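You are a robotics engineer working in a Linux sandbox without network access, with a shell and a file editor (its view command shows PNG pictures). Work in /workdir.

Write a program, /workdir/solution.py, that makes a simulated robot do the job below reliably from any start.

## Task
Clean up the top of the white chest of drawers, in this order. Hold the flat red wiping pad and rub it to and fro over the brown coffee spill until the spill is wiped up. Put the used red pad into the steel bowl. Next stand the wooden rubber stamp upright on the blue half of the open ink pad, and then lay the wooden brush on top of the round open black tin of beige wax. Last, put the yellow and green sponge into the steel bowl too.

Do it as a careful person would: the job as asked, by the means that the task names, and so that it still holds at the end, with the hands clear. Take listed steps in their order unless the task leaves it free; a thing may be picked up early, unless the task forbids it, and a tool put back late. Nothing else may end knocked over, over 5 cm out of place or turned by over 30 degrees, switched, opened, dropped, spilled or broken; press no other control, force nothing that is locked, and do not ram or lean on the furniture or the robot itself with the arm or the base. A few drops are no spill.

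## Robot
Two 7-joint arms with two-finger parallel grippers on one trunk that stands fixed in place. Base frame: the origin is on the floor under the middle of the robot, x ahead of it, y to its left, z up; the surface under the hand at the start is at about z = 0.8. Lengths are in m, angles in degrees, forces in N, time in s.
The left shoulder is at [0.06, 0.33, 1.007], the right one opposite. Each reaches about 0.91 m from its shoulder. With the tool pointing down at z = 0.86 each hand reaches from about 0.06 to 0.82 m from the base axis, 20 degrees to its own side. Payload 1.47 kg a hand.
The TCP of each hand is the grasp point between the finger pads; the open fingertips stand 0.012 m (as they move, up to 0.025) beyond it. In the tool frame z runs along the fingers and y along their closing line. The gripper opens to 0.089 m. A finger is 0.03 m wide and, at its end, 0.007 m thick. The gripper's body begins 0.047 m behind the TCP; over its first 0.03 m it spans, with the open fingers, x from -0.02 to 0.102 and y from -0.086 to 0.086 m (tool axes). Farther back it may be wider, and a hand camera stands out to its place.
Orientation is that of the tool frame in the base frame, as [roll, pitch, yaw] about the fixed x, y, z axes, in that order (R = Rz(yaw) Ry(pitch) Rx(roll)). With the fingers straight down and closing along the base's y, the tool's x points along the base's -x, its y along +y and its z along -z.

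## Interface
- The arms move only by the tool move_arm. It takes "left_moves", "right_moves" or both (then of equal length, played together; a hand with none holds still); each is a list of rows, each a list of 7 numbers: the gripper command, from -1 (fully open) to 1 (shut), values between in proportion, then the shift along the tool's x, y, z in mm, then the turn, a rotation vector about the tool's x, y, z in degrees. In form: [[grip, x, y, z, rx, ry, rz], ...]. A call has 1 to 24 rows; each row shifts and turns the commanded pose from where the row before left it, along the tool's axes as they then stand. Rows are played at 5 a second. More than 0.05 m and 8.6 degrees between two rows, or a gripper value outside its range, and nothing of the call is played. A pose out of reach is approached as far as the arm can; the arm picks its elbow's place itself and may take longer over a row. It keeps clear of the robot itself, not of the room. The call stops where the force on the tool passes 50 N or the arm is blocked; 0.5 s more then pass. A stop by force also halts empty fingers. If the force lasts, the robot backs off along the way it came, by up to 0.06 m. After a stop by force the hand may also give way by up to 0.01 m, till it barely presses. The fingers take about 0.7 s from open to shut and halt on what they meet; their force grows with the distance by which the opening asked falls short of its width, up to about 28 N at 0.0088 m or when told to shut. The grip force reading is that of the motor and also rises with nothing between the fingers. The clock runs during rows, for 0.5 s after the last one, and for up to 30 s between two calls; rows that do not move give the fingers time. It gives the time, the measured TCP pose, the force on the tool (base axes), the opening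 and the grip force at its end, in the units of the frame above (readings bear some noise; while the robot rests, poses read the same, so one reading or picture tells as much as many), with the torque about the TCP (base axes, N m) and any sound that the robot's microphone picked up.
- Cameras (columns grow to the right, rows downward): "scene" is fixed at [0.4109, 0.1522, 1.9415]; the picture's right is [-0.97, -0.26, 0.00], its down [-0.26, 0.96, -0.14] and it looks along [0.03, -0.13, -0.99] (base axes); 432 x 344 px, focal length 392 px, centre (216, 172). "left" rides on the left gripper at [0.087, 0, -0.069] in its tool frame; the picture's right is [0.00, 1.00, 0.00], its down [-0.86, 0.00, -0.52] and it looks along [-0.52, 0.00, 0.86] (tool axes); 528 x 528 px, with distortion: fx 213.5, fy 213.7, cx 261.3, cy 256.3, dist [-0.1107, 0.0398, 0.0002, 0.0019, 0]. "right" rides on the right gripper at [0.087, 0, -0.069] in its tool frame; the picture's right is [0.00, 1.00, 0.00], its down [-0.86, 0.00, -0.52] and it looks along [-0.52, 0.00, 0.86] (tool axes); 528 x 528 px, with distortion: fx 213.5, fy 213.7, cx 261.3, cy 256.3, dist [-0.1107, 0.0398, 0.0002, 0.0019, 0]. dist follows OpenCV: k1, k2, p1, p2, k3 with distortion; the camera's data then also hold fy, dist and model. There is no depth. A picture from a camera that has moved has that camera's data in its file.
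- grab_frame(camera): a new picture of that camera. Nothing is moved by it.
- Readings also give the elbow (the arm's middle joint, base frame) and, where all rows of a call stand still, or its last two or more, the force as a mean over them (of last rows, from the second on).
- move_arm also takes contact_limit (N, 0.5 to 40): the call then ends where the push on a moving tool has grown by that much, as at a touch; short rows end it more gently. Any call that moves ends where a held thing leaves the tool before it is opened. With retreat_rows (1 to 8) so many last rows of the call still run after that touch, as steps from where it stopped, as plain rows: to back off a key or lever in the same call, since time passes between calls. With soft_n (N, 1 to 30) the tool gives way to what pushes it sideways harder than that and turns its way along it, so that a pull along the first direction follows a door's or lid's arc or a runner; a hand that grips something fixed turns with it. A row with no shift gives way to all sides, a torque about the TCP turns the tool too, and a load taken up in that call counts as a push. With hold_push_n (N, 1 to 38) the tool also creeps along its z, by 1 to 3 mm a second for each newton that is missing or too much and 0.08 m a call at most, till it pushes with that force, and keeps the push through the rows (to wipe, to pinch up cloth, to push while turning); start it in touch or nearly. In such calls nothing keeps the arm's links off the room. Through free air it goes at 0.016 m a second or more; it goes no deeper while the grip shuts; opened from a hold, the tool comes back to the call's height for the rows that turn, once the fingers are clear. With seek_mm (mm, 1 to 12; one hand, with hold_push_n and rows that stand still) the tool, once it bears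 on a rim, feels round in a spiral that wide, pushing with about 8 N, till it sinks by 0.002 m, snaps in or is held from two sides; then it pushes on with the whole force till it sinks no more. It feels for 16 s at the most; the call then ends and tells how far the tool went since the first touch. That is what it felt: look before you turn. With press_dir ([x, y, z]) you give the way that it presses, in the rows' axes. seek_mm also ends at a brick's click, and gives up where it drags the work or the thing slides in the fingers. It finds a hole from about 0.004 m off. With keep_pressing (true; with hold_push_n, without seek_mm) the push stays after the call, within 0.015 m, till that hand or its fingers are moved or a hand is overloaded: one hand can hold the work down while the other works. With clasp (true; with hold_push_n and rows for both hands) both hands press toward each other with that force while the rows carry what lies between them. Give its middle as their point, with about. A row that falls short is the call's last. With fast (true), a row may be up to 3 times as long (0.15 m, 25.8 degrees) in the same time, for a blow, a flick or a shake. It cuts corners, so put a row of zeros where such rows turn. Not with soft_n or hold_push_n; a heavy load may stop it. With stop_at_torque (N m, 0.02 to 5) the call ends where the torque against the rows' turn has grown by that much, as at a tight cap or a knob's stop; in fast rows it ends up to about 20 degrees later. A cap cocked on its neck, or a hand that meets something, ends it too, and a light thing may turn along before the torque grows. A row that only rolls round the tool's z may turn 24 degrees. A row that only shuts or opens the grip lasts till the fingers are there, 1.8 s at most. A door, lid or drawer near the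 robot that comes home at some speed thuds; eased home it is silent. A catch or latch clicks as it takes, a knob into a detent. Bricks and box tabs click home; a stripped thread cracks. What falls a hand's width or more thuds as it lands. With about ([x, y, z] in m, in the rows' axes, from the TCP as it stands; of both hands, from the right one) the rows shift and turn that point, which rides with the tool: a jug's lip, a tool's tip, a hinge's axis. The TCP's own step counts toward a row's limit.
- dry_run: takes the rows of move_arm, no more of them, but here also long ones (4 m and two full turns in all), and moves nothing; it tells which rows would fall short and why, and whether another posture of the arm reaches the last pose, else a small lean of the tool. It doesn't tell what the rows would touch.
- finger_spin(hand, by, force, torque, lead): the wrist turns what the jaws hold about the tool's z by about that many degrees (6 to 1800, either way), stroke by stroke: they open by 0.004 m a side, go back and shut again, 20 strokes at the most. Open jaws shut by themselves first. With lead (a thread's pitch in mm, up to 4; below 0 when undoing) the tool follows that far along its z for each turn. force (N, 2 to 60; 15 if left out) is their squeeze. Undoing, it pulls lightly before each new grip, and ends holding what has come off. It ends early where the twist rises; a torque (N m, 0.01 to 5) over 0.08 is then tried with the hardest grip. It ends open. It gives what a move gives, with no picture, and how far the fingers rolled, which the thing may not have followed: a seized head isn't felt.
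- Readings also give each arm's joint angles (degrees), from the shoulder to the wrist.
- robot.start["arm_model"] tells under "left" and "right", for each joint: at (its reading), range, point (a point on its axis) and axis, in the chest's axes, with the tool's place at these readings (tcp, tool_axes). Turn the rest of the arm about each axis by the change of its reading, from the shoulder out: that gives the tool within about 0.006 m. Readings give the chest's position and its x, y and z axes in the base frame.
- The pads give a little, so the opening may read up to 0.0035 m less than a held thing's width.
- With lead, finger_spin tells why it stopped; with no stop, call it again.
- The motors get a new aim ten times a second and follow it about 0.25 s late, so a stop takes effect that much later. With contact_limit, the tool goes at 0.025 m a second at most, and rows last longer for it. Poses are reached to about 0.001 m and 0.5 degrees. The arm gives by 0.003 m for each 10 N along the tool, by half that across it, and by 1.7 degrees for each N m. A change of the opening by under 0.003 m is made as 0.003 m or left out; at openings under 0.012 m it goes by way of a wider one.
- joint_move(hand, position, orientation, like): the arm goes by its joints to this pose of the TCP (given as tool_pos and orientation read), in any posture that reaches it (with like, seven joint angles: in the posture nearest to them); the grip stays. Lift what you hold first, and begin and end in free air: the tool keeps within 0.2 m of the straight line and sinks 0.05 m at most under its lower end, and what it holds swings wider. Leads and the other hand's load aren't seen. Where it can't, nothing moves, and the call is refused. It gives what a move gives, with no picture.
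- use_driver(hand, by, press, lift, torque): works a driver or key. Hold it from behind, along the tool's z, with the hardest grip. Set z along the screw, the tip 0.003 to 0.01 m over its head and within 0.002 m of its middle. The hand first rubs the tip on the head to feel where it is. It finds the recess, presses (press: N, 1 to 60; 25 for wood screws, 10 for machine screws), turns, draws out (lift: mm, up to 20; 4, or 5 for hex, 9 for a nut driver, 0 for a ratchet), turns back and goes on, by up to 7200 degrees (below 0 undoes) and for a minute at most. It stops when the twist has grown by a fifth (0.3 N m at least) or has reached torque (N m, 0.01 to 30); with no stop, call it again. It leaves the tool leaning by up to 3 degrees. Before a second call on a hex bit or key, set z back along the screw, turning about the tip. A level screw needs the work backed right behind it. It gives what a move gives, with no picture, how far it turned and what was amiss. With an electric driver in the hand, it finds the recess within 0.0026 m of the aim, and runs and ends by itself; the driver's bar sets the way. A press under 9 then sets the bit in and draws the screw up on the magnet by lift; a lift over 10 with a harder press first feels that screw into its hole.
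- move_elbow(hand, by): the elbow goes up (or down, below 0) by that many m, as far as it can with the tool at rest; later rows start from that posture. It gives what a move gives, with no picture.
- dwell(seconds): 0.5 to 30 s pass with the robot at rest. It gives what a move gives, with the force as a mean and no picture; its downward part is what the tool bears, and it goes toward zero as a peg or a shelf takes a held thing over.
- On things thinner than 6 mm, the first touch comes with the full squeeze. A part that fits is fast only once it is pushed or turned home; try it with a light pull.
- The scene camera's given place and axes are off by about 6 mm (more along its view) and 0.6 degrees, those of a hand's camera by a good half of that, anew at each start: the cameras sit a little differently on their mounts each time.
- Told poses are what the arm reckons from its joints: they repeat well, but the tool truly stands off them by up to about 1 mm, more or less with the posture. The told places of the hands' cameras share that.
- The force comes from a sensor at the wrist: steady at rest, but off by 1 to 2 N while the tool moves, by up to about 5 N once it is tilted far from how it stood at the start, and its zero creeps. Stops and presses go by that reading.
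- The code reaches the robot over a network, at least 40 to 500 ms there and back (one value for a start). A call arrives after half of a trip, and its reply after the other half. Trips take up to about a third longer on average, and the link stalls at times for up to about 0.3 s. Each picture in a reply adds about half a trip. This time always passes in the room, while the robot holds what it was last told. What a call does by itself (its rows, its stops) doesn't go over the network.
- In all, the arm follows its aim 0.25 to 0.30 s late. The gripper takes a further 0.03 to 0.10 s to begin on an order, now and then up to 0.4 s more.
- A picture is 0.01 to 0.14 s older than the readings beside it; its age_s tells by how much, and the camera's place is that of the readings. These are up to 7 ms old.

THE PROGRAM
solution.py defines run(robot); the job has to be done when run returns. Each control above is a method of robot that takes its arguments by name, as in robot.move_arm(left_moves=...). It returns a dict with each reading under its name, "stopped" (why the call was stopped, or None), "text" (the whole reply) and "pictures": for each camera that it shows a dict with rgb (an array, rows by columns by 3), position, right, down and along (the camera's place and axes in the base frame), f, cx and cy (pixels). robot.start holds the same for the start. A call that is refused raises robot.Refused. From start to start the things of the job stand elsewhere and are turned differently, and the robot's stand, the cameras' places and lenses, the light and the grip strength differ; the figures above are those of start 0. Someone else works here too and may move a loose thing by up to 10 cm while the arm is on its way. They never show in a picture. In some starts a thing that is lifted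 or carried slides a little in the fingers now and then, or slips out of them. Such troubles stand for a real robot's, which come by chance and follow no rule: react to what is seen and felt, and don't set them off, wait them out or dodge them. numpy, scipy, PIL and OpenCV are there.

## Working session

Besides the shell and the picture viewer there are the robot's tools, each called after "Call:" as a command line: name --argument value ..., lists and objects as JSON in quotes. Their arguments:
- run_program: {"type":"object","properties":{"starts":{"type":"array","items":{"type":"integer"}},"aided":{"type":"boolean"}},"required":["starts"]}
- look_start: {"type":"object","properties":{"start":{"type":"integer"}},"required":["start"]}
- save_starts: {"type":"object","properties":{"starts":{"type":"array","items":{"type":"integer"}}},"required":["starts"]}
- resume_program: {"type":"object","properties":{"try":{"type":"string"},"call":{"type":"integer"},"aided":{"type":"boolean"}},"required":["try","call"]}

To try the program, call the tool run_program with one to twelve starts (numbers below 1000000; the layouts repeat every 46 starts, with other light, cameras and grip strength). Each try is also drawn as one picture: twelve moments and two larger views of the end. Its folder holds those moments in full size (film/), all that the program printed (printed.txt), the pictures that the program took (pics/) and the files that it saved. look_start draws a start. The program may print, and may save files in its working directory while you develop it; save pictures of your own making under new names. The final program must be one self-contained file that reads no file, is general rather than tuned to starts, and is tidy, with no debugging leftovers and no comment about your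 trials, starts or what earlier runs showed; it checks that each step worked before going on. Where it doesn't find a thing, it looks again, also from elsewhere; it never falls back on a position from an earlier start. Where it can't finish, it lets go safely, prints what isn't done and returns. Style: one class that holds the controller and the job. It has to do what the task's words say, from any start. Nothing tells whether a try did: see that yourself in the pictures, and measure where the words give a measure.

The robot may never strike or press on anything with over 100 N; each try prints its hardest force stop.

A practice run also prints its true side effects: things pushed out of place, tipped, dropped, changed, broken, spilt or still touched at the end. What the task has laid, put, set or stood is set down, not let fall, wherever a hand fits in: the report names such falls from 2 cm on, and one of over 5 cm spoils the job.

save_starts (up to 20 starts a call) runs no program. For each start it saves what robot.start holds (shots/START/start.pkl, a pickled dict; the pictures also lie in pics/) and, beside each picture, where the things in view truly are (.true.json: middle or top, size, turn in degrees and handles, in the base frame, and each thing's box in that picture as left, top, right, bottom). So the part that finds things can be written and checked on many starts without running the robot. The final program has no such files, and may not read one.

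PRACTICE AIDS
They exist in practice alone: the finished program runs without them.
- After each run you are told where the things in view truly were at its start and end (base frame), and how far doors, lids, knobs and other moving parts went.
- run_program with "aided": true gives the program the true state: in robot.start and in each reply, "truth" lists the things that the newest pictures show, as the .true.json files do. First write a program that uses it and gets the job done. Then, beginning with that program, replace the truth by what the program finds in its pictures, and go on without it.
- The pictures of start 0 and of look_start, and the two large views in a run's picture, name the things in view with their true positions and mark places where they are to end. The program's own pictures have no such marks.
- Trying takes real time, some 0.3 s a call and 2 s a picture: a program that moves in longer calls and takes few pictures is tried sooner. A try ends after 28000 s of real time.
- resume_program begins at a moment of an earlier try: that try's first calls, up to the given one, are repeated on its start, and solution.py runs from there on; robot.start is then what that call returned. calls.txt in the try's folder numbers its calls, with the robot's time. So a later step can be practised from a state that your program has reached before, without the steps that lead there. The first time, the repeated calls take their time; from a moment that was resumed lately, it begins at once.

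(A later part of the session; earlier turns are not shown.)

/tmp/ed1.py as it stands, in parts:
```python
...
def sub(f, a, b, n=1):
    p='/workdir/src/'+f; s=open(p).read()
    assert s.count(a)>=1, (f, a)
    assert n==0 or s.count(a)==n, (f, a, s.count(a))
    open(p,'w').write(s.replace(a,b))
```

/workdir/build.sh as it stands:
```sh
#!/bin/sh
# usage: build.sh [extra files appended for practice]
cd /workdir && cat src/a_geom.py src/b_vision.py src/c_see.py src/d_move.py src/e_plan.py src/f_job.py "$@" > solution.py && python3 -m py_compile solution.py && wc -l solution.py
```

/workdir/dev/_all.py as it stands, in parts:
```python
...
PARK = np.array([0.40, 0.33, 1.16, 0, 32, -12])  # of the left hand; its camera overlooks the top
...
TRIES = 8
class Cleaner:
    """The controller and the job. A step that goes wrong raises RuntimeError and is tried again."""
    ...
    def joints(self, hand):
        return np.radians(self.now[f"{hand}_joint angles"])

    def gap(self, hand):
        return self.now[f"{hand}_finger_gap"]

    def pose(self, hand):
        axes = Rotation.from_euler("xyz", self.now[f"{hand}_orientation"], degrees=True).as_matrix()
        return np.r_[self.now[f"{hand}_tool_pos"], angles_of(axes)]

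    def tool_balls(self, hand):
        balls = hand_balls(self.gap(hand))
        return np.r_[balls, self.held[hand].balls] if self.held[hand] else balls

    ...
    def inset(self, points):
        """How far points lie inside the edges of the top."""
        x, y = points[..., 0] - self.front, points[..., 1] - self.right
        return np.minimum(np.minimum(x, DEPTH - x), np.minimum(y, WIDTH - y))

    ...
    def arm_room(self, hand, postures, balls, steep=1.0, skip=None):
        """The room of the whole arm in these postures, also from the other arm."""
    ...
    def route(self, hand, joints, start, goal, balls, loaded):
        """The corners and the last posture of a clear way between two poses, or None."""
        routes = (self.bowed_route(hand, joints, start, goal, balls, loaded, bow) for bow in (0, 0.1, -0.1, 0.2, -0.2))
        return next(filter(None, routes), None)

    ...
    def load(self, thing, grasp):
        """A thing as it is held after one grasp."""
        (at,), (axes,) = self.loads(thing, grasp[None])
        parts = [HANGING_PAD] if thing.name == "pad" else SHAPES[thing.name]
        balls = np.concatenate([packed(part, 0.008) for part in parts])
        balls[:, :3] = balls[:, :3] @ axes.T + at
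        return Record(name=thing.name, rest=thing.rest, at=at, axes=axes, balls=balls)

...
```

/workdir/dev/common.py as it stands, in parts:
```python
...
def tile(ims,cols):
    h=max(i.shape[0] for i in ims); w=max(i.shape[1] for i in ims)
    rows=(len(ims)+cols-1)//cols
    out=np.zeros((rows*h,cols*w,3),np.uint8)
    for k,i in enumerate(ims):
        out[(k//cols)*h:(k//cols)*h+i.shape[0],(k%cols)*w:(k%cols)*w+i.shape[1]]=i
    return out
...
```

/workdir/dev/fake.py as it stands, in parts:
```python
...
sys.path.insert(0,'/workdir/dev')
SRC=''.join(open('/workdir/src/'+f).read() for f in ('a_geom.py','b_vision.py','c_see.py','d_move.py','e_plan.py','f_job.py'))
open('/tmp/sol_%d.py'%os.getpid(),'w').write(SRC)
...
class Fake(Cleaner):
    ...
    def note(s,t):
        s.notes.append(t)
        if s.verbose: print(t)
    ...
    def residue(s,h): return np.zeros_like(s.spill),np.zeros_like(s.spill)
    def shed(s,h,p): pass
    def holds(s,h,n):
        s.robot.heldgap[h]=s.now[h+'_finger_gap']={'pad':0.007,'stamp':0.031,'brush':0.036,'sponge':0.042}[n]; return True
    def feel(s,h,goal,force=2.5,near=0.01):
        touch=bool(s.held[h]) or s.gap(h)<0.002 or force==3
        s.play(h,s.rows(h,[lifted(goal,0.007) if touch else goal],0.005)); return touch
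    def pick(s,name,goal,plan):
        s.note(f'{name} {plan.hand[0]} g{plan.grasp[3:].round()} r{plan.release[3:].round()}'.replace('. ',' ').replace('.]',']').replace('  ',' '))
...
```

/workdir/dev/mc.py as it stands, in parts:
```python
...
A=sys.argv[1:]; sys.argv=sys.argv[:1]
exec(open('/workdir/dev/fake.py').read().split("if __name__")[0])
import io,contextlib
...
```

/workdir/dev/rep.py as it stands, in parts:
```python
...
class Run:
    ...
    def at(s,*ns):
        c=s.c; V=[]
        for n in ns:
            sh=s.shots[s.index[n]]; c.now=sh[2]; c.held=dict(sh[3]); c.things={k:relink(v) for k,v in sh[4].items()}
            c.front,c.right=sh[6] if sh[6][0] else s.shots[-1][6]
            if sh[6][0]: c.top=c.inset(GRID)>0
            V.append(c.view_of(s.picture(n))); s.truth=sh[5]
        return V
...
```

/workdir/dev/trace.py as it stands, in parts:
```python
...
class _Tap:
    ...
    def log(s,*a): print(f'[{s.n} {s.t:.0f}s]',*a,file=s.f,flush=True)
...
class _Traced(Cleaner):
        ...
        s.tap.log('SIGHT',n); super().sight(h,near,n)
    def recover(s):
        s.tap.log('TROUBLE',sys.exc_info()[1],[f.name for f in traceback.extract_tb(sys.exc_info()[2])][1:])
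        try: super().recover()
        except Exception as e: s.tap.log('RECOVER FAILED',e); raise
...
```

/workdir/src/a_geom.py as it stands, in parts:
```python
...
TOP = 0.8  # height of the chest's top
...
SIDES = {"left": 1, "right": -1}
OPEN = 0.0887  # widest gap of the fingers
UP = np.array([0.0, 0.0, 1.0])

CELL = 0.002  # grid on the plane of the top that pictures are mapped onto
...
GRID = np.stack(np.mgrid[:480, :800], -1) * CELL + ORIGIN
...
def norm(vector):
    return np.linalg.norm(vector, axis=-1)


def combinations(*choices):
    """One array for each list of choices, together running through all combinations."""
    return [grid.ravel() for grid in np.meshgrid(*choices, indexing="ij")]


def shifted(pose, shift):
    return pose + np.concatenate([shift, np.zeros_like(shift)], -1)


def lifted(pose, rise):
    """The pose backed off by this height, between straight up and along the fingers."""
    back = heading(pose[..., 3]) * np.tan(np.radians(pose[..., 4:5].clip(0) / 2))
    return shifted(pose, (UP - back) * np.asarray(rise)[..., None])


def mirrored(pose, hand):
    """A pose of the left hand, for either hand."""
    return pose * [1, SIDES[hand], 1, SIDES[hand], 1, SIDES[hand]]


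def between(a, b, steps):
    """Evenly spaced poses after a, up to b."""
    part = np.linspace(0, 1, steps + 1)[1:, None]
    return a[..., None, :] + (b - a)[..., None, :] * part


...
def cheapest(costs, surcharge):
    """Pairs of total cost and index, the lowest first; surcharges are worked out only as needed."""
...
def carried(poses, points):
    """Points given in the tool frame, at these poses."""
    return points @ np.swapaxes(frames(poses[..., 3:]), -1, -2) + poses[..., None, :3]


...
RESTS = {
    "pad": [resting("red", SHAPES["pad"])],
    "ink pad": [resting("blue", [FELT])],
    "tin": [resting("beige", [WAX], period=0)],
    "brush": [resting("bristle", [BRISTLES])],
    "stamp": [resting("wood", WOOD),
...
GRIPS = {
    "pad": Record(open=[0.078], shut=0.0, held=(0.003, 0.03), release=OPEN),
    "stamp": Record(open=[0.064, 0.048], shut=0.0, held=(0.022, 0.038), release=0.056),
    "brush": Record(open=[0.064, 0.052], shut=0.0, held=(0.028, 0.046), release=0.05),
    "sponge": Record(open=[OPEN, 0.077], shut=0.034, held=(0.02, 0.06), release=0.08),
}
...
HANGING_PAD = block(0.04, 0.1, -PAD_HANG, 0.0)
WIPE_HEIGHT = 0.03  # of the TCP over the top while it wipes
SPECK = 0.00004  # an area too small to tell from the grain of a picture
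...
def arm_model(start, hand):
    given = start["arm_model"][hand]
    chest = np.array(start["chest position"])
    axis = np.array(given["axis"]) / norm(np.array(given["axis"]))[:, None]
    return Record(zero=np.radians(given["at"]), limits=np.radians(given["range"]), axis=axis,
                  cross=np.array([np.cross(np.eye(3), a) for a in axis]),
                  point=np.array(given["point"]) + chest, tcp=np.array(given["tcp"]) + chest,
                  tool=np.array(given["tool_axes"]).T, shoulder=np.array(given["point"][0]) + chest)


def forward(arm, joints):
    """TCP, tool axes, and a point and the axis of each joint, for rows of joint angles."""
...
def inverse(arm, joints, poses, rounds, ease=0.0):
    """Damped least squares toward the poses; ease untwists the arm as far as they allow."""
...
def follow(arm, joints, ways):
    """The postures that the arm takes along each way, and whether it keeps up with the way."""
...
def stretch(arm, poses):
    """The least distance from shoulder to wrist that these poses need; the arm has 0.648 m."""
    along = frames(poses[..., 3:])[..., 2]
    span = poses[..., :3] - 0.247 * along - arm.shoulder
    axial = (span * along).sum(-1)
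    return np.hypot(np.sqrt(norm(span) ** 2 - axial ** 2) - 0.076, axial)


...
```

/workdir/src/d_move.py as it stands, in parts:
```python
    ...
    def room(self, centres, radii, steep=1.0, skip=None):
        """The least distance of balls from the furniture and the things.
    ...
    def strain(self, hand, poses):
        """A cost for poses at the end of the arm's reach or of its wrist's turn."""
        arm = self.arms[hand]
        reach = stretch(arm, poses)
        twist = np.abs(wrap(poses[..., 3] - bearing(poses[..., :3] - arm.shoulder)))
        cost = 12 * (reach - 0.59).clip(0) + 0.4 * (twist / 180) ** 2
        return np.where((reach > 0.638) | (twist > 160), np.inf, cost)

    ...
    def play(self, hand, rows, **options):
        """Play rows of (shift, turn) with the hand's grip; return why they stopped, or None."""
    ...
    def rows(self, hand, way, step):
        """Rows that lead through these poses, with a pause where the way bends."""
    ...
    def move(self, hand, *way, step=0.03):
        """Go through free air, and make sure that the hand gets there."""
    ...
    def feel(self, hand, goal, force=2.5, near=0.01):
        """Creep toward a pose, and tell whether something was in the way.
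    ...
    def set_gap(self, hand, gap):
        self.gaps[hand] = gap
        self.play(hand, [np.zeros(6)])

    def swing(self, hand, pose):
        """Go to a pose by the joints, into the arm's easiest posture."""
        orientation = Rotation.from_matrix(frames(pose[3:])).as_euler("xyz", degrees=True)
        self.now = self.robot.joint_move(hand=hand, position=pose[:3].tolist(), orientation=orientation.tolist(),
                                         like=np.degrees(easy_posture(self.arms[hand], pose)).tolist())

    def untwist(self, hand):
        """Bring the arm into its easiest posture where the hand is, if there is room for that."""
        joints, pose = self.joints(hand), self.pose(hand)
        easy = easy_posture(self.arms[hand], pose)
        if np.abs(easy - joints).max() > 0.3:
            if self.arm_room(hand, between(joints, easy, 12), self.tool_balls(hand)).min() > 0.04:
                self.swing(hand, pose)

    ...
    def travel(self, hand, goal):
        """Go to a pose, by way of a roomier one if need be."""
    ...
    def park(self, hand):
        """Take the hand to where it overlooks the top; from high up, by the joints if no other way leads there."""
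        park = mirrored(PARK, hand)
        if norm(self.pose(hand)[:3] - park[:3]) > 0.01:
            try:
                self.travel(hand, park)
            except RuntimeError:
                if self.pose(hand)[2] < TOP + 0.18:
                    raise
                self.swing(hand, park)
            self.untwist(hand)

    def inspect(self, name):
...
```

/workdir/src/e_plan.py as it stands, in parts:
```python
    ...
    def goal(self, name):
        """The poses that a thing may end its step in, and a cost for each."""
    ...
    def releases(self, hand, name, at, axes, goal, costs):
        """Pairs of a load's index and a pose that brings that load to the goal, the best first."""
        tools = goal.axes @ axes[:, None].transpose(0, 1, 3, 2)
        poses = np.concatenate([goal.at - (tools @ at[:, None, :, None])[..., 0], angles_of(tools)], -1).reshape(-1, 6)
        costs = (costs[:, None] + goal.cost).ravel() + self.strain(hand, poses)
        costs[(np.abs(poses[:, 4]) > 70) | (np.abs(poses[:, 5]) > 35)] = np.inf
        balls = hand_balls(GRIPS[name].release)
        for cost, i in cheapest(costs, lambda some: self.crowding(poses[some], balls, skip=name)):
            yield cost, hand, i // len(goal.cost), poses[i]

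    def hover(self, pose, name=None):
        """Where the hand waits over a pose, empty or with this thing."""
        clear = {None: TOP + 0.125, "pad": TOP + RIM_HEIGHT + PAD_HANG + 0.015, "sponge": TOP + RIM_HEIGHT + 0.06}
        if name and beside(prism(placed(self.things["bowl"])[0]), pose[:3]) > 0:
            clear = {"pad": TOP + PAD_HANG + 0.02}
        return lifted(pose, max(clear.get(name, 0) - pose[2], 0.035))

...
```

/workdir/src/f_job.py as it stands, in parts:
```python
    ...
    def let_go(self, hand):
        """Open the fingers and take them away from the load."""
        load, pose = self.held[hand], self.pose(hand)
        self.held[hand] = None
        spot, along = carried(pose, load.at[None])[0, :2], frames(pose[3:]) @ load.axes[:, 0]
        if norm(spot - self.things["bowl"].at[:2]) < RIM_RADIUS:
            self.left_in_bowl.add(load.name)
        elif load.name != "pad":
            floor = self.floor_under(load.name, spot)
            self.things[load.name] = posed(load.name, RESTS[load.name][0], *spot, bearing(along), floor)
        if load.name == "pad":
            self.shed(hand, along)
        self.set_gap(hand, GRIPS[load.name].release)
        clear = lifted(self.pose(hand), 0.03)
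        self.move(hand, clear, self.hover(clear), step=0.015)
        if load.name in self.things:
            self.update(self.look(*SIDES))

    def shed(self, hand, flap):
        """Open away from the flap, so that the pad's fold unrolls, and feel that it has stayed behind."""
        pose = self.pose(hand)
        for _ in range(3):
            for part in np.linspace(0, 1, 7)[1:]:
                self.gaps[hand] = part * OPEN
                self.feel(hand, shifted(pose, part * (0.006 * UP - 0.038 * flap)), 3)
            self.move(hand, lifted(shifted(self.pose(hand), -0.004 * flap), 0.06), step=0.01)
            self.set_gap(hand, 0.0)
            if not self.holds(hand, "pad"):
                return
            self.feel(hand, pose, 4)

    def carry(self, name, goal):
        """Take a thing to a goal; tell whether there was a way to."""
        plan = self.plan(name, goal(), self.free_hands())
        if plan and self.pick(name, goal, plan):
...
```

```bash
cd /workdir; grep -n -B8 -A3 "missed the pad" runs/029_start32/log.txt runs/028_start22/log.txt | cut -c1-260
```

```text
runs/029_start32/log.txt-8-[6 8s]   done: [] pad z 0.805
runs/029_start32/log.txt-9-[6 8s] PICK pad right [  0.432  -0.131   0.825 -11.5     0.     -3.5  ] -> [ 0.675 -0.249  0.858 15.     0.    -0.   ]
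runs/029_start32/log.txt-10-[8 18s]    . joint_move right 
runs/029_start32/log.txt-11-[11 19s]   see 2 bow = e12! | pad q0.94 e6 a-0 | sta = e0 a-3 | bru = e4 a-0 | spo = e5 | ink = e2 a0 | tin = e5 cpu0.3
runs/029_start32/log.txt-12-[13 26s]    . right 13 {'contact_limit': 3} [ 0.431 -0.135  0.822] F [-0.4 -0.1  2.1] gap 0.0779 0.3  the row's line, as far along as the tool got
runs/029_start32/log.txt-13-[14 27s]    . right 2 {'hold_push_n': 4} [ 0.431 -0.136  0.821] F [-0.6  0.   3. ] gap 0.0785 1.0 
runs/029_start32/log.txt-14-[15 31s]    . right 3 {'hold_push_n': 4} [ 0.43  -0.135  0.83 ] F [-1.1  0.3  4.4] gap 0.0 11.9 
runs/029_start32/log.txt-15-[16 33s]    . right 1 {} [ 0.43  -0.135  0.83 ] F [-0.1  0.   0. ] gap 0.0775 0.0 
runs/029_start32/log.txt:16:[16 33s] TROUBLE the grip missed the pad ['advance', 'use_pad', 'pick', 'pick']
runs/029_start32/log.txt-17-[17 34s]    . right 1 {} [ 0.43  -0.135  0.83 ] F [0.  0.1 0.1] gap 0.0775 0.1 
runs/029_start32/log.txt-18-[18 37s] SURVEY
runs/029_start32/log.txt-19-[20 42s]    . joint_move right 
--
runs/028_start22/log.txt-7-[6 7s]   see 2 pad = e4 a2 | sta = e6 a4 | bru = e9! a-0 | spo = e1 | ink = e6 a-1 | tin = e4 cpu0.1
runs/028_start22/log.txt-8-[6 7s]   done: [] pad z 0.805
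runs/028_start22/log.txt-9-[6 7s] PICK pad right [ 0.342 -0.202  0.825  5.5    0.    -3.5  ] -> [ 0.59  -0.393  0.858 -0.     0.    -0.   ]
runs/028_start22/log.txt-10-[9 13s]   see 2 bow = e13! | pad q0.81 e5 a0 | sta = e6 a4 | bru = e9! a-0 | spo = e1 | ink = e6 a-1 | tin = e4 cpu0.3
runs/028_start22/log.txt-11-[11 18s]    . right 13 {'contact_limit': 3} [ 0.345 -0.201  0.819] F [-0.2 -0.4  1.1] gap 0.0781 0.3  the row's line, as far along as the tool got
runs/028_start22/log.txt-12-[12 19s]    . right 2 {'hold_push_n': 4} [ 0.346 -0.201  0.818] F [-2.4  0.5  4.3] gap 0.0784 1.7 
runs/028_start22/log.txt-13-[13 21s]    . right 3 {'hold_push_n': 4} [ 0.346 -0.201  0.825] F [0.2 1.7 2.7] gap 0.0 22.4 
runs/028_start22/log.txt-14-[14 23s]    . right 1 {} [ 0.345 -0.201  0.823] F [-0.2  0.3  0.1] gap 0.0781 0.1 
runs/028_start22/log.txt:15:[14 23s] TROUBLE the grip missed the pad ['advance', 'use_pad', 'pick', 'pick']
runs/028_start22/log.txt-16-[15 24s]    . right 1 {} [ 0.346 -0.201  0.823] F [-0.1  0.3  0. ] gap 0.0781 0.1 
runs/028_start22/log.txt-17-[16 26s] SURVEY
runs/028_start22/log.txt-18-[19 29s]   see 2 bow = e13! cpu0.1
```

```bash
cd /workdir; cat > solution.py <<'EOF'
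import pickle
def run(robot):
    s={k:v for k,v in robot.start.items() if k!='pictures'}
    pickle.dump(s,open('state.pkl','wb'))
    print({k:v for k,v in s.items() if k.startswith('right')})
    r=robot.dry_run(right_moves=[[-1,0,0,-20,0,0,0]]); print(r['text'])
EOF
cat dev/resume.py
```

```text
# practice only: begin in the middle of a try, with the spill taken as wiped
_orig_begin=Cleaner.begin
def _begin(s):
    for hand in SIDES:
        s.gaps[hand]=s.gap(hand)
    views=s.look(*SIDES)
    s.front,s.right=find_top(views); s.top=s.inset(GRID)>0
    s.update(views,LOOSE[:1]+OTHERS+LOOSE[2:]+("jug",))
    s.spill=np.zeros(GRID.shape[:2],bool); s.left_in_bowl.add("pad")
Cleaner.begin=_begin
_am=arm_model
def arm_model(start,hand):
    return _am(start if "arm_model" in start else pickle.load(open("/workdir/shots/0/start.pkl","rb")),hand)
```

Call:
resume_program --try "029_start35" --call 42 --aided true

```text
start 35: the program ran to its end; ended at 84 s after 1 calls; force stops 0; side effects: none; picture: runs/030_start35/film.png
truly, at the start (base frame, m): scouring pad middle [0.416, -0.141, 0.805], turned 21.0 degrees; steel bowl middle [0.722, -0.264, 0.848], turned -146.0 degrees; rubber stamp middle [0.624, 0.027, 0.839], turned 180.0 degrees; ink pad middle [0.596, 0.188, 0.807], turned -101.0 degrees; pale wax brush middle [0.65, -0.04, 0.818], turned -90.0 degrees; open tin of shoe wax middle [0.756, 0.14, 0.809], turned 66.0 degrees; sponge middle [0.404, 0.129, 0.816]; proofer spray trigger middle [0.43, -0.351, 0.98], turned to -0.0 degrees (shut 0.0, open 20.0); job card middle [0.43, 0.3, 0.801], turned -85.0 degrees; proofer spray middle [0.43, -0.382, 0.912], turned -90.0 degrees; ink pad lid middle [0.667, 0.174, 0.802],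 turned to 180.0 degrees (shut 0.0, open 180.0)
truly, at the end (base frame, m): scouring pad middle [0.734, -0.268, 0.846]; steel bowl middle [0.725, -0.265, 0.848], turned -146.0 degrees; rubber stamp middle [0.624, 0.027, 0.839], turned 180.0 degrees; ink pad middle [0.596, 0.188, 0.807], turned -101.0 degrees; pale wax brush middle [0.65, -0.04, 0.818], turned -90.0 degrees; open tin of shoe wax middle [0.756, 0.14, 0.809], turned 66.0 degrees; sponge middle [0.404, 0.129, 0.816], turned 51.0 degrees; plug middle [0.782, -0.54, 0.873], turned -90.0 degrees; proofer spray middle [0.43, -0.382, 0.912], turned -90.0 degrees; job card middle [0.43, 0.3, 0.801], turned -85.0 degrees; top right supply chest drawer middle [0.521, -0.187, 0.68], slid to 0.0 (shut 0.0, open 0.393); measuring jug middle [0.635, 0.44, 0.872], turned 0.0 degrees; navy shoelace middle [0.473, 0.477, 0.802]; dial middle [0.71, 0.3, 0.848], turned to 0.0 degrees (shut 0.0, open 355.0)
truly, parts that move: proofer spray trigger turns from 0 (shut) to 20 (open) degrees: -0 at the start, -0 to -0 on the way, -0 at the end; ink pad lid turns from 0 (shut) to 180 (open) degrees: 180 at the start, 180 to 180 on the way, 180 at the end; dial turns from 0 (shut) to 355 (open) degrees: 0 at the start, 0 to 0 on the way, 0 at the end; top right supply chest drawer slides from 0 (shut) to 393 (open) mm: 0 at the start, 0 to 0 on the way, 0 at the end; second right supply chest drawer slides from 0 (shut) to 393 (open) mm: 0 at the start, 0 to 0 on the way, 0 at the end; top left supply chest drawer slides from 0 (shut) to 393 (open) mm: 0 at the start, 0 to 0 on the way, 0 at the end; second left supply chest drawer slides from 0 (shut) to 393 (open) mm: 0 at the start, 0 to 0 on the way, 0 at the end; hot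 tap turns from 0 (shut) to 85 (open) degrees: 0 at the start, 0 to 0 on the way, 0 at the end
{'right_tool_pos': [0.7528, -0.2813, 0.9553], 'right_orientation': [-180.0, 0.0, 75.0], 'right_ft_force': [0.1, 0.3, -0.4], 'right_wrist_torque': [-0.05, 0.03, 0.01], 'right_finger_gap': 0.0889, 'right_grasp_force': 0.0, 'right_joint angles': [4.4, 63.0, -2.1, 21.6, 1.9, 95.4, -71.4], 'right_elbow': [0.344, -0.3099, 1.0931], 'right hand out of reach, approached as far as the arm can': 'row 1 (row 1: the arm is stretched; short by 0.009 m and 0.0 degrees)', "right joints allow a turn about the tool's z of": [250.0, -110.0]}
right hand would fall short: row 1 (row 1: the arm is stretched; short by 0.011 m and 0.0 degrees; no clear posture reaches the last pose from here; it does with the tool turned by [7.0, -13.0, 0.0] degrees about the base axes)
```

```bash
cd /workdir; cat > /tmp/s35.py <<'EOF'
exec(open('/workdir/dev/rep.py').read())
R=Run('029_start35'); V=R.at(28); c=R.c
st=pickle.load(open('/workdir/runs/030_start35/state.pkl','rb')); c.now=st; c.held={h:None for h in SIDES}
h='right'; arm=c.arms[h]; p=c.pose(h); q=c.joints(h)
print(p,stretch(arm,p),forward(arm,q[None])[0], np.degrees(arm.limits))
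print('room',c.arm_room(h,q[None],c.tool_balls(h)))
ps,s=follow(arm,q,p[None,None]); print(np.degrees(ps),s,inverse(arm,q[None],p[None],3)[1])
rel=np.array([0.717,-0.271,0.858,75,0,0]); print(stretch(arm,rel))
print(c.route(h,q,p,mirrored(PARK,h),c.tool_balls(h),False))
for d in (0.01,0.02,0.04):
    p2=shifted(p,np.array([-d,0,0])); q2=inverse(arm,q[None],p2[None],10)[0][0]
    print(d,np.degrees(q2),c.arm_room(h,q2[None],c.tool_balls(h)),c.route(h,q2,p2,mirrored(PARK,h),c.tool_balls(h),False) is not None)
EOF
python3 /tmp/s35.py
```

```text
[ 0.753 -0.281  0.955 75.     0.     0.   ] 0.6486410692849035 [[ 0.753 -0.282  0.956]] [[-175.  175.]
 [-116.  118.]
 [-175.  175.]
 [  -3.  181.]
 [-175.  175.]
 [ -95.  178.]
 [-175.  175.]]
room [-0.]
[[[  4.418  63.36   -2.12   21.014   1.902  95.652 -71.347]]] [ True] [0.]
0.5918308422335002
None
0.01 [  4.068  72.896  -2.198   2.902   2.165 104.199 -71.049] [-0.009] False
0.02 [  3.924  77.072  -2.281  -3.      2.339 108.257 -70.855] [-0.01] False
0.04 [  3.513  87.054  -2.386  -3.      2.771 120.816 -70.193] [-0.023] False
```

```bash
cd /workdir; cp -r src src_029; cat /tmp/ed1.py; cat > /tmp/e35.py <<'EOF'
exec(open('/tmp/ed1.py').read())
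sub('a_geom.py','''    return Record(zero=np.radians(given["at"]), limits=np.radians(given["range"]), axis=axis,
''','''    limits = np.radians(given["range"])
    limits[3, 0] = STRAIGHT_ELBOW
    return Record(zero=np.radians(given["at"]), limits=limits, axis=axis,
''')
sub('a_geom.py','''UP = np.array([0.0, 0.0, 1.0])
''','''STRAIGHT_ELBOW = math.radians(25)  # at lower readings the elbow bends the other way
UP = np.array([0.0, 0.0, 1.0])
''')
sub('a_geom.py','''WIPE_HEIGHT = 0.03 ''','''UNROLL = 0.04  # how far the TCP moves away from the flap as the fold is opened
WIPE_HEIGHT = 0.03 ''')
sub('e_plan.py','''        costs = (costs[:, None] + goal.cost).ravel() + self.strain(hand, poses)
''','''        away = lifted(shifted(poses, np.tile(-UNROLL * (name == "pad") * goal.axes[..., 0], (len(at), 1))), 0.07)
        costs = (costs[:, None] + goal.cost).ravel() + np.maximum(self.strain(hand, poses), self.strain(hand, away))
''')
sub('e_plan.py','''        for cost, i in cheapest(costs, lambda some: self.crowding(poses[some], balls, skip=name)):
''','''
        def crowding(some):
            return np.maximum(self.crowding(poses[some], balls, skip=name), self.crowding(away[some], balls, [0], "bowl"))

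        for cost, i in cheapest(costs, crowding):
''')
sub('f_job.py','''            self.shed(hand, along)
        self.set_gap(hand, GRIPS[load.name].release)
        clear = lifted(self.pose(hand), 0.03)
        self.move(hand, clear, self.hover(clear), step=0.015)
''','''            return self.shed(hand, along)
        self.set_gap(hand, GRIPS[load.name].release)
        self.move(hand, lifted(self.pose(hand), 0.03), lifted(self.pose(hand), 0.07), step=0.015)
''')
sub('f_job.py','''part * (0.006 * UP - 0.038 * flap)), 3)''','''part * (0.006 * UP - (UNROLL - 0.002) * flap)), 3)''')
sub('f_job.py','''            self.feel(hand, pose, 4)

''','''            self.feel(hand, pose, 4)
        self.set_gap(hand, OPEN)
        raise RuntimeError("the pad clings to the fingers")

''')
sub('d_move.py','''        """Take the hand to where it overlooks the top; from high up, by the joints if no other way leads there."""
        park = mirrored(PARK, hand)
        if norm(self.pose(hand)[:3] - park[:3]) > 0.01:
            try:
                self.travel(hand, park)
            except RuntimeError:
                if self.pose(hand)[2] < TOP + 0.18:
                    raise
                self.swing(hand, park)
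            self.untwist(hand)
''','''        """Take the hand to where it overlooks the top; by the joints if no other way leads there."""
        park = mirrored(PARK, hand)
        for _ in range(TRIES):
            if norm(self.pose(hand)[:3] - park[:3]) < 0.01:
                return
            try:
                self.travel(hand, park)
                self.untwist(hand)
            except RuntimeError:
                self.back_off(hand)
        self.swing(hand, park)

    def back_off(self, hand):
        """Go a short way to where the hand has more room, is higher and is easier to reach with."""
        shifts = 0.025 * np.stack(combinations([-1, 0, 1], [-1, 0, 1], [0, 1]), -1)
        pose, balls = self.pose(hand), self.tool_balls(hand)
        ways = between(pose, shifted(pose, shifts), 3)
        ends = ways[:, -1]
        gain = (3 * self.room(carried(ways, balls[:, :3]), balls[:, 3]).clip(None, 0.03).mean(1)
                + 0.3 * ends[:, 2].clip(None, TOP + 0.25) - (stretch(self.arms[hand], ends) - 0.55).clip(0))
        self.play(hand, self.rows(hand, [ends[np.argmax(gain)]], 0.01))
''')
EOF
python3 /tmp/e35.py; python3 - <<'EOF'
s=open('/workdir/dev/fake.py').read()
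s=s.replace("    def shed(s,h,p): pass\n","    def shed(s,h,p):\n        s.shedding=True\n        try: Cleaner.shed(s,h,p)\n        finally: s.shedding=False\n    def back_off(s,h): s.note('BACKOFF'); Cleaner.back_off(s,h)\n    shedding=False\n")
s=s.replace("    def holds(s,h,n):\n","    def holds(s,h,n):\n        if s.shedding: return False\n")
s=s.replace("touch=bool(s.held[h]) or s.gap(h)<0.002 or force==3","touch=(bool(s.held[h]) or s.gap(h)<0.002 or force==3) and not s.shedding")
open('/workdir/dev/fake.py','w').write(s)
EOF
python3 /tmp/s35.py | tail -6; (python3 dev/fake.py $(seq 0 22) > /tmp/f1.txt 2>&1 &) ; python3 dev/fake.py $(seq 23 45) > /tmp/f2.txt 2>&1; sleep 20; cat /tmp/f1.txt /tmp/f2.txt | cut -c1-215
```

```text
import re
def sub(f, a, b, n=1):
    p='/workdir/src/'+f; s=open(p).read()
    assert s.count(a)>=1, (f, a)
    assert n==0 or s.count(a)==n, (f, a, s.count(a))
    open(p,'w').write(s.replace(a,b))
[[[  4.514  61.167  -2.149  25.068   1.884  93.792 -71.4  ]]] [False] [0.004]
0.5918308422335002
None
0.01 [  5.185  51.246  -2.696  42.906   2.106  85.877 -71.657] [0.023] True
0.02 [  5.651  46.578  -3.094  51.006   2.265  82.459 -71.777] [0.033] True
0.04 [  6.583  39.716  -3.893  62.565   2.543  77.791 -71.953] [0.047] True
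0 cpu 7 sim 181 calls 79 pad r g[33 0 -4] r[-0 0 -0] | stroke 15 0.08 1.00 | stamp l g[0 0 0] r[-55  0 -0] | brush l g[23 40 0] r[-60 40 -0] | sponge l g[335  0  0] r[-60  0 -0] | sponge r g[330 15  0] r[45 0 0] ['A
1 cpu 5 sim 151 calls 64 pad r g[15 0 -4] r[-0 12 -0] | stroke 15 0.10 1.00 | stamp l g[270  0  0] r[17 0 -0] | brush l g[-26 28 -0] r[-66 27 12] | sponge r g[101 40  0] r[ 0 25 -0] ['All done.']
2 cpu 7 sim 164 calls 71 pad r g[-54  0 -4] r[-0 12 -0] | stroke -0 0.11 1.00 | stamp l g[330  0  0] r[-18  0 -0] | brush r g[72 40 0] r[60 40 -0] | sponge r g[49 28 0] r[-0 13 0] ['All done.']
3 cpu 5 sim 148 calls 65 pad r g[92 0 4] r[-0 0 -0] | stroke -15 0.07 1.00 | stamp l g[300  0  0] r[20 0 -0] | brush r g[52 40 0] r[60 40 -0] | sponge r g[11 15 0] r[-0 -0 -0] ['All done.']
4 cpu 6 sim 181 calls 81 pad r g[8 0 4] r[-0 0 -0] | stroke 15 0.07 1.00 | stamp l g[285  0  0] r[23 0 -0] | brush r g[67 28 0] r[40 28 0] | sponge l g[342  0  0] r[-60  0 -0] | sponge r g[330 15  0] r[30 -0 -0] ['A
5 cpu 7 sim 184 calls 80 pad r g[381  0  4] r[-15  0 -0] | stroke 15 0.10 1.00 | stamp l g[60 42 0] r[-37 42 -0] | brush l g[-42 40 -0] r[-60 40 -0] | sponge l g[319  0  0] r[-30  0 -0] | sponge r g[330 28  0] r[-0 
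6 cpu 6 sim 148 calls 64 pad r g[359  0  4] r[-0 0 -0] | stroke 30 0.10 1.00 | stamp l g[0 0 0] r[-40  0 -0] | brush l g[14 28 0] r[-50 28 -0] | sponge r g[55 28 0] r[-0 -2 0] ['All done.']
7 cpu 7 sim 151 calls 63 pad r g[107  0  4] r[45 12 0] | stroke 45 0.11 1.00 | stamp l g[345  0  0] r[-12  0 -0] | brush r g[74 15 0] r[40 15 0] | sponge r g[ 1 40 0] r[45 10 -0] ['All done.']
8 cpu 7 sim 173 calls 74 pad r g[82 0 4] r[-0 0 -0] | stroke 30 0.11 1.00 | stamp l g[ 0 30 0] r[-52 30 -0] | SHOVE brush [-0.061  0.051] | brush l g[-72 40 -0] r[-0 40 -0] | sponge l g[334  0  0] r[-45 30  0] ['All
9 cpu 5 sim 153 calls 68 pad r g[42 0 -4] r[15 0 -0] | stroke -105 0.06 1.00 | stamp l g[0 0 0] r[-44  0 -0] | brush l g[-65 15 -0] r[-60 15 -0] | sponge r g[29 28 0] r[15 13 -0] ['All done.']
10 cpu 8 sim 218 calls 94 SHOVE ink pad [0.017 0.017] | pad r g[-6 0 4] r[-0 0 -0] | stroke 45 0.07 1.00 | stamp l g[330  0  0] r[-21  0 -0] | brush r g[-35 28 -0] r[60 28 -0] | SHOVE sponge [-0.079  0.014] | sponge
11 cpu 10 sim 178 calls 78 pad r g[-13  0 -4] r[-0 24 -0] | stroke 30 0.10 1.00 | stamp l g[315  0  0] r[-8 0 -0] | brush l g[-39 28 -0] r[-60 28  0] | sponge l g[322  0  0] r[-60  0 -0] | sponge r g[330 15  0] r[-4
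12 cpu 7 sim 202 calls 89 SHOVE ink pad [0.024 0.   ] | pad r g[366  0  4] r[-0 0 -0] | stroke 15 0.10 1.00 | stamp l g[345  0  0] r[-42  0 -0] | brush l g[ 1 15 0] r[10 15 -0] | sponge l g[84 28 0] r[-60 28 -0] | s
13 cpu 7 sim 182 calls 79 pad r g[99 0 4] r[-0 0 -0] | stroke -45 0.08 1.00 | stamp r g[45 15 0] r[25 15 -0] | brush l g[249 28  0] r[-50 28 -0] | sponge l g[343 50  0] r[-30 50  0] | sponge r g[330 15  0] r[-0 -0 -
14 cpu 9 sim 184 calls 80 pad r g[26 0 -4] r[15 12 0] | stroke 45 0.10 1.00 | stamp l g[315 15  0] r[12 15 -0] | brush r g[15 28 0] r[50 28 -0] | sponge l g[353 40  0] r[-60 40  0] | sponge r g[330 15  0] r[45 -0 0]
15 cpu 8 sim 153 calls 66 pad r g[ 5 0 -4] r[ 0 24 -0] | stroke -45 0.09 1.00 | stamp l g[0 0 0] r[-63  0 -0] | brush l g[-75 28 -0] r[-60 28 -0] | sponge r g[360 15  0] r[45 0 -0] ['All done.']
16 cpu 8 sim 153 calls 66 pad r g[338  0  4] r[45 12 -0] | stroke 0 0.10 1.00 | stamp l g[315  0  0] r[-20  0 -0] | brush r g[27 28 0] r[60 28 -0] | sponge r g[96 15 0] r[45 0 0] ['All done.']
17 cpu 6 sim 155 calls 67 pad r g[-10  0 -4] r[15 0 -0] | stroke -15 0.10 1.00 | stamp r g[60 0 0] r[61 0 -0] | brush l g[-114  40  -0] r[-50 40 -0] | sponge r g[62 28 0] r[-90 13 -0] ['All done.']
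18 cpu 7 sim 168 calls 71 pad r g[-37  0 -4] r[-45  0 -0] | stroke 45 0.10 1.00 | stamp l g[315  0  0] r[-25  0 -0] | brush l g[-65 50 -0] r[-30 50 -0] | sponge r g[56 28 0] r[-15 13 -0] ['All done.']
19 cpu 8 sim 152 calls 65 pad r g[97 0 4] r[-0 12 -0] | stroke -90 0.06 1.00 | stamp l g[0 0 0] r[39 0 -0] | brush l g[-4 40 -0] r[-60 40 -0] | sponge r g[352 50  0] r[15 20 -0] ['All done.']
20 cpu 6 sim 145 calls 63 pad r g[360  0  4] r[-0 0 -0] | stroke 30 0.10 1.00 | stamp l g[345  0  0] r[24 0 -0] | brush r g[62 50 0] r[20 50 -0] | sponge r g[90 15 0] r[-0 0 -0] ['All done.']
21 cpu 7 sim 177 calls 78 pad r g[387  0  4] r[-0 0 -0] | stroke -15 0.10 1.00 | stamp r g[75 0 0] r[13 0 -0] | brush r g[33 28 0] r[ 76 27 -12] | sponge l g[318 28  0] r[-30 28 -0] | sponge r g[330 28  0] r[ 0 13 0
22 cpu 6 sim 160 calls 69 pad r g[ 4 0 -4] r[-0 0 -0] | stroke 45 0.10 1.00 | stamp r g[90 0 0] r[12 0 -0] | brush r g[-7 40 -0] r[30 40 -0] | sponge r g[354 40  0] r[ 0 10 0] ['All done.']
23 cpu 7 sim 184 calls 76 pad r g[-37  0 -4] r[ 0 0 -0] | stroke 45 0.10 1.00 | stamp l g[285  0  0] r[ 8 0 -0] | SHOVE brush [-0.051 -0.061] | brush r g[83 28 0] r[ 66 27 -12] | sponge r g[91 15 0] r[ 0 -0 0] ['All
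24 cpu 5 sim 140 calls 61 pad r g[98 0 4] r[-0 0 -0] | stroke 15 0.10 1.00 | stamp l g[330  0  0] r[-7 0 -0] | brush l g[-75 15 -0] r[-60 15 -0] | sponge l g[317  0  0] r[-45 30 -0] ['All done.']
25 cpu 6 sim 149 calls 64 pad r g[103  0  4] r[30 0 -0] | stroke 0 0.10 1.00 | stamp l g[285  0  0] r[-4 0 -0] | brush l g[-14 40 -0] r[-30 40 -0] | sponge l g[335 40  0] r[-60 25  0] ['All done.']
26 cpu 9 sim 184 calls 80 pad r g[-47  0 -4] r[-0 12 -0] | stroke -30 0.09 1.00 | stamp l g[300 15  0] r[26 15 0] | brush l g[-66 40 -0] r[-60 40  0] | sponge l g[304  0  0] r[-60  0 -0] | sponge r g[300 28  0] r[-0
27 cpu 5 sim 151 calls 66 pad r g[75 0 4] r[ 0 0 -0] | stroke 0 0.09 1.00 | stamp l g[345  0  0] r[-47  0 -0] | brush r g[45 40 0] r[ 79 39 -14] | sponge r g[41 28 0] r[-0 13 -0] ['All done.']
28 cpu 6 sim 177 calls 79 pad r g[353  0  4] r[-0 0 -0] | stroke -90 0.06 1.00 | stamp l g[315  0  0] r[ 4 0 -0] | brush l g[ 4 28 0] r[-60 28 -0] | sponge l g[317  0  0] r[-60  0 -0] | sponge r g[150 15  0] r[-0 -0
29 cpu 7 sim 188 calls 80 pad r g[95 0 4] r[ 0 0 -0] | stroke 15 0.10 1.00 | stamp l g[30 42 0] r[-40 42 -0] | brush l g[-35 50 -0] r[-60 50  0] | sponge l g[310  0  0] r[-30  0 -0] | sponge r g[300 15  0] r[-0 0 -0
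30 cpu 6 sim 146 calls 61 pad r g[106  0  4] r[-0 0 -0] | stroke 15 0.10 1.00 | stamp l g[270  0  0] r[-38  0 -0] | brush l g[-82 15 -0] r[-60 15 -0] | sponge r g[96 15 0] r[0 0 0] ['All done.']
31 cpu 9 sim 170 calls 71 SHOVE pad [0.028 0.028] | pad r g[90 0 4] r[-0 0 -0] | stroke -45 0.09 1.00 | stamp l g[15 0 0] r[-67  0 -0] | brush r g[95 28 0] r[40 28 -0] | sponge r g[80 40 0] r[15 10 -0] ['All done.']
32 cpu 5 sim 149 calls 65 pad r g[-11  0 -4] r[15 0 -0] | stroke 15 0.10 1.00 | stamp l g[0 0 0] r[-33  0 -0] | brush l g[-101  40  -0] r[-60 40  0] | sponge l g[276  0  0] r[-30 30 -0] ['All done.']
33 cpu 6 sim 176 calls 73 pad r g[180  0  4] r[15 0 -0] | stroke -90 0.07 1.00 | stamp l g[345 15  0] r[-18 15  0] | brush l g[-51 40 -0] r[-60 40 -0] | SHOVE sponge [-0.08  0.  ] | sponge r g[98 28 0] r[15 13 -0] [
34 cpu 6 sim 142 calls 61 pad r g[410  0  4] r[-0 0 -0] | stroke 15 0.11 1.00 | stamp l g[285  0  0] r[11 0 -0] | brush l g[-14 40 -0] r[-50 40 -0] | sponge r g[74 15 0] r[-0 -0 0] ['All done.']
35 cpu 6 sim 149 calls 65 pad r g[111  0  4] r[-0 12 0] | stroke 165 0.10 1.00 | stamp l g[285  0  0] r[ 4 0 -0] | brush l g[ 0 28 0] r[-20 28 -0] | sponge r g[51 28 0] r[15 13 -0] ['All done.']
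36 cpu 6 sim 147 calls 64 pad r g[77 0 4] r[-0 12 -0] | stroke 30 0.10 1.00 | stamp l g[285  0  0] r[-4 0 -0] | brush l g[-35 28 -0] r[-60 28 -0] | sponge r g[33 15 0] r[45 -0 -0] ['All done.']
37 cpu 5 sim 142 calls 62 pad r g[25 0 -4] r[-0 0 -0] | stroke 45 0.10 1.00 | stamp l g[0 0 0] r[-29  0 -0] | brush r g[69 28 0] r[60 28 -0] | sponge r g[87 15 0] r[-0 0 -0] ['All done.']
38 cpu 5 sim 139 calls 61 pad r g[414  0  4] r[-0 12 -0] | stroke 30 0.10 1.00 | stamp l g[300  0  0] r[ 3 0 -0] | brush r g[-4 15 -0] r[20 15 -0] | sponge r g[91 28 0] r[-30 13  0] ['All done.']
39 cpu 6 sim 157 calls 67 pad r g[92 0 4] r[-0 0 -0] | stroke 90 0.08 1.00 | stamp l g[60 15 0] r[-45 15 -0] | brush r g[-2 28 -0] r[50 28 -0] | sponge r g[ 6 15 0] r[-0 -0 0] ['All done.']
40 cpu 7 sim 154 calls 66 pad r g[14 0 -4] r[15 0 -0] | stroke -0 0.10 1.00 | stamp l g[ 0 15 0] r[-54 15 -0] | brush l g[-84 28 -0] r[-50 28 -0] | sponge r g[40 40 0] r[-0 10 0] ['All done.']
41 cpu 6 sim 157 calls 66 pad r g[91 0 4] r[15 0 -0] | stroke -0 0.10 1.00 | stamp l g[285  0  0] r[16 0 -0] | brush l g[37 28 0] r[-66 27 12] | sponge r g[153 15  0] r[15 -0 0] ['All done.']
42 cpu 8 sim 151 calls 65 pad r g[449  0  4] r[30 0 -0] | stroke 15 0.10 1.00 | stamp l g[330  0  0] r[-7 0 -0] | brush l g[ 0 40 0] r[-60 40 -0] | sponge r g[63 28 0] r[15 13 0] ['All done.']
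43 cpu 9 sim 150 calls 65 pad r g[34 0 -4] r[-0 24 -0] | stroke 90 0.08 1.00 | stamp l g[0 0 0] r[ 2 0 -0] | brush l g[29 40 0] r[-60 40 -0] | sponge r g[ 8 28 0] r[30 13 -0] ['All done.']
44 cpu 6 sim 148 calls 64 pad r g[ 6 0 -4] r[15 0 -0] | stroke 30 0.10 1.00 | stamp l g[285  0  0] r[ 8 0 -0] | brush l g[-42 28 -0] r[-66 27 12] | sponge l g[322  0  0] r[-30 30  0] ['All done.']
45 cpu 7 sim 200 calls 89 SHOVE ink pad [0.    0.024] | pad r g[23 0 -4] r[-0 0 -0] | stroke 75 0.08 1.00 | stamp l g[345  0  0] r[-50  0 -0] | brush r g[50 40 0] r[60 40 -0] | sponge l g[337 50  0] r[-60 50 -0] | s
```

```bash
cd /workdir; grep -c "All done" /tmp/f1.txt /tmp/f2.txt; grep -l "TROUBLE\|BACKOFF" /tmp/f1.txt /tmp/f2.txt; cat > dev/resume2.py <<'EOF'


# practice only: begin in the middle of a try with what that try knew
def _begin(s):
    sh=[x for x in pickle.load(open("/workdir/runs/"+_FROM+"/shots.pkl","rb")) if x[0]<=_CALL][-1]
    for hand in SIDES: s.gaps[hand]=s.gap(hand)
    s.front,s.right=sh[6]; s.top=s.inset(GRID)>0; s.things=dict(sh[4])
    for t in s.things.values():
        if t.name in RESTS: t.rest=([r for r in RESTS[t.name] if np.allclose(r.tip,t.rest.tip) and r.colour==t.rest.colour]+RESTS[t.name])[0]
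    s.spill=np.zeros(GRID.shape[:2],bool); s.left_in_bowl.add("pad")
Cleaner.begin=_begin
_am=arm_model
def arm_model(start,hand):
    return _am(start if "arm_model" in start else pickle.load(open("/workdir/shots/0/start.pkl","rb")),hand)
EOF
printf '_FROM="029_start35"; _CALL=42\n' > /tmp/from.py; python3 - <<'EOF'
s=open('/workdir/dev/trace.py').read()
if 'back_off' not in s:
    s=s.replace("    def recover(s):","    def back_off(s,h):\n        s.tap.log('BACKOFF',sys.exc_info()[1],s.pose(h)); super().back_off(h); s.tap.log('   now',s.pose(h),np.degrees(s.joints(h)))\n    def recover(s):")
    open('/workdir/dev/trace.py','w').write(s)
EOF
cat dev/sum.sh; ./build.sh dev/trace.py dev/resume2.py /tmp/from.py
```

```text
/tmp/f1.txt:23
/tmp/f2.txt:23
#!/bin/sh
# usage: sum.sh NNN -> events of note in each run
for d in /workdir/runs/$1_start*; do
  echo "== $(basename $d): $(grep -o 'PICK [a-z]*\|SHOVE [a-z]*\|SIGHT [a-z]*\|SEEK.*\|SHED\|STROKE\|TROUBLE [^[]*' $d/log.txt | sed 's/PICK //' | tr '\n' ',' | cut -c1-400) miss: $(grep -m1 'see 4' $d/log.txt | grep -o '[a-z]\{3\} -' | tr '\n' ' ') padz $(grep -m1 "done: \['pad" $d/log.txt | sed 's/.*pad z//')"
done
1737 solution.py
```

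Call:
resume_program --try "029_start35" --call 42 --aided true

```text
start 35: the program ran to its end; ended at 120 s after 33 calls; force stops 0; side effects: none; picture: runs/031_start35/film.png
truly, at the start (base frame, m): scouring pad middle [0.416, -0.141, 0.805], turned 21.0 degrees; steel bowl middle [0.722, -0.264, 0.848], turned -146.0 degrees; rubber stamp middle [0.624, 0.027, 0.839], turned 180.0 degrees; ink pad middle [0.596, 0.188, 0.807], turned -101.0 degrees; pale wax brush middle [0.65, -0.04, 0.818], turned -90.0 degrees; open tin of shoe wax middle [0.756, 0.14, 0.809], turned 66.0 degrees; sponge middle [0.404, 0.129, 0.816]; proofer spray trigger middle [0.43, -0.351, 0.98], turned to -0.0 degrees (shut 0.0, open 20.0); job card middle [0.43, 0.3, 0.801], turned -85.0 degrees; proofer spray middle [0.43, -0.382, 0.912], turned -90.0 degrees; ink pad lid middle [0.667, 0.174, 0.802], turned to 180.0 degrees (shut 0.0, open 180.0)
truly, at the end (base frame, m): scouring pad middle [0.734, -0.268, 0.846]; steel bowl middle [0.725, -0.265, 0.848], turned -146.0 degrees; rubber stamp middle [0.624, 0.027, 0.839], turned 180.0 degrees; ink pad middle [0.596, 0.188, 0.807], turned -101.0 degrees; pale wax brush middle [0.65, -0.04, 0.818], turned -90.0 degrees; open tin of shoe wax middle [0.756, 0.14, 0.809], turned 66.0 degrees; sponge middle [0.404, 0.129, 0.816], turned 51.0 degrees; plug middle [0.782, -0.54, 0.873], turned -90.0 degrees; proofer spray middle [0.43, -0.382, 0.912], turned -90.0 degrees; job card middle [0.43, 0.3, 0.801], turned -85.0 degrees; top right supply chest drawer middle [0.521, -0.187, 0.68], slid to 0.0 (shut 0.0, open 0.393); measuring jug middle [0.635, 0.44, 0.872], turned 0.0 degrees; navy shoelace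 middle [0.473, 0.477, 0.802]; dial middle [0.71, 0.3, 0.848], turned to 0.0 degrees (shut 0.0, open 355.0)
truly, parts that move: proofer spray trigger turns from 0 (shut) to 20 (open) degrees: -0 at the start, -0 to -0 on the way, -0 at the end; ink pad lid turns from 0 (shut) to 180 (open) degrees: 180 at the start, 180 to 180 on the way, 180 at the end; top right supply chest drawer slides from 0 (shut) to 393 (open) mm: 0 at the start, 0 to 0 on the way, 0 at the end; dial turns from 0 (shut) to 355 (open) degrees: 0 at the start, 0 to 0 on the way, 0 at the end
solution.py:1692: RuntimeWarning: Mean of empty slice.
  super().begin(); s.tap.log('top',round(s.front,3),round(s.right,3),'spill',None if s.spill is None else (s.spill.sum()*4,GRID[s.spill].mean(0)))
  ret = um.true_divide(
Trouble: -1.004509582863585 is not a number from -1 to 1
Trouble: -1.004509582863585 is not a number from -1 to 1
Trouble: -1.004509582863585 is not a number from -1 to 1
Trouble: -1.004509582863585 is not a number from -1 to 1
Trouble: -1.004509582863585 is not a number from -1 to 1
Trouble: -1.004509582863585 is not a number from -1 to 1
Trouble: -1.004509582863585 is not a number from -1 to 1
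Trouble: -1.004509582863585 is not a number from -1 to 1
Trouble: -1.004509582863585 is not a number from -1 to 1
Trouble: -1.004509582863585 is not a number from -1 to 1
Trouble: -1.004509582863585 is not a number from -1 to 1
Trouble: -1.004509582863585 is not a number from -1 to 1
Trouble: -1.004509582863585 is not a number from -1 to 1
Trouble: -1.004509582863585 is not a number from -1 to 1
Trouble: -1.004509582863585 is not a number from -1 to 1
Trouble: -1.004509582863585 is not a number from -1 to 1
Trouble: -1.004509582863585 is not a number from -1 to 1
Trouble: -1.004509582863585 is not a number from -1 to 1
Trouble: -1.004509582863585 is not a number from -1 to 1
Trouble: -1.004509582863585 is not a number from -1 to 1
Trouble: -1.004509582863585 is not a number from -1 to 1
Trouble: -1.004509582863585 is not a number from -1 to 1
Trouble: -1.004509582863585 is not a number from -1 to 1
Trouble: -1.004509582863585 is not a number from -1 to 1
Trouble: -1.004509582863585 is not a number from -1 to 1
Trouble: -1.004509582863585 is not a number from -1 to 1
Trouble: -1.004509582863585 is not a number from -1 to 1
Trouble: -1.004509582863585 is not a number from -1 to 1
Trouble: -1.004509582863585 is not a number from -1 to 1
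Trouble: -1.004509582863585 is not a number from -1 to 1
Trouble: -1.004509582863585 is not a number from -1 to 1
Trouble: -1.004509582863585 is not a number from -1 to 1
Trouble: -1.004509582863585 is not a number from -1 to 1
Not done: the pad isn't at the bowl; the stamp isn't at the ink pad; the brush isn't at the tin; the sponge isn't at the bowl
```

```bash
cd /workdir; sed -i 's/s.gaps\[hand\]=s.gap(hand)/s.gaps[hand]=min(s.gap(hand),OPEN)/; s/s.spill=np.zeros(GRID.shape\[:2\],bool);/s.spill=np.zeros(GRID.shape[:2],bool); s.spill[0,0]=True;/' dev/resume2.py dev/resume.py; ./build.sh dev/trace.py dev/resume2.py /tmp/from.py
```

```text
1737 solution.py
```

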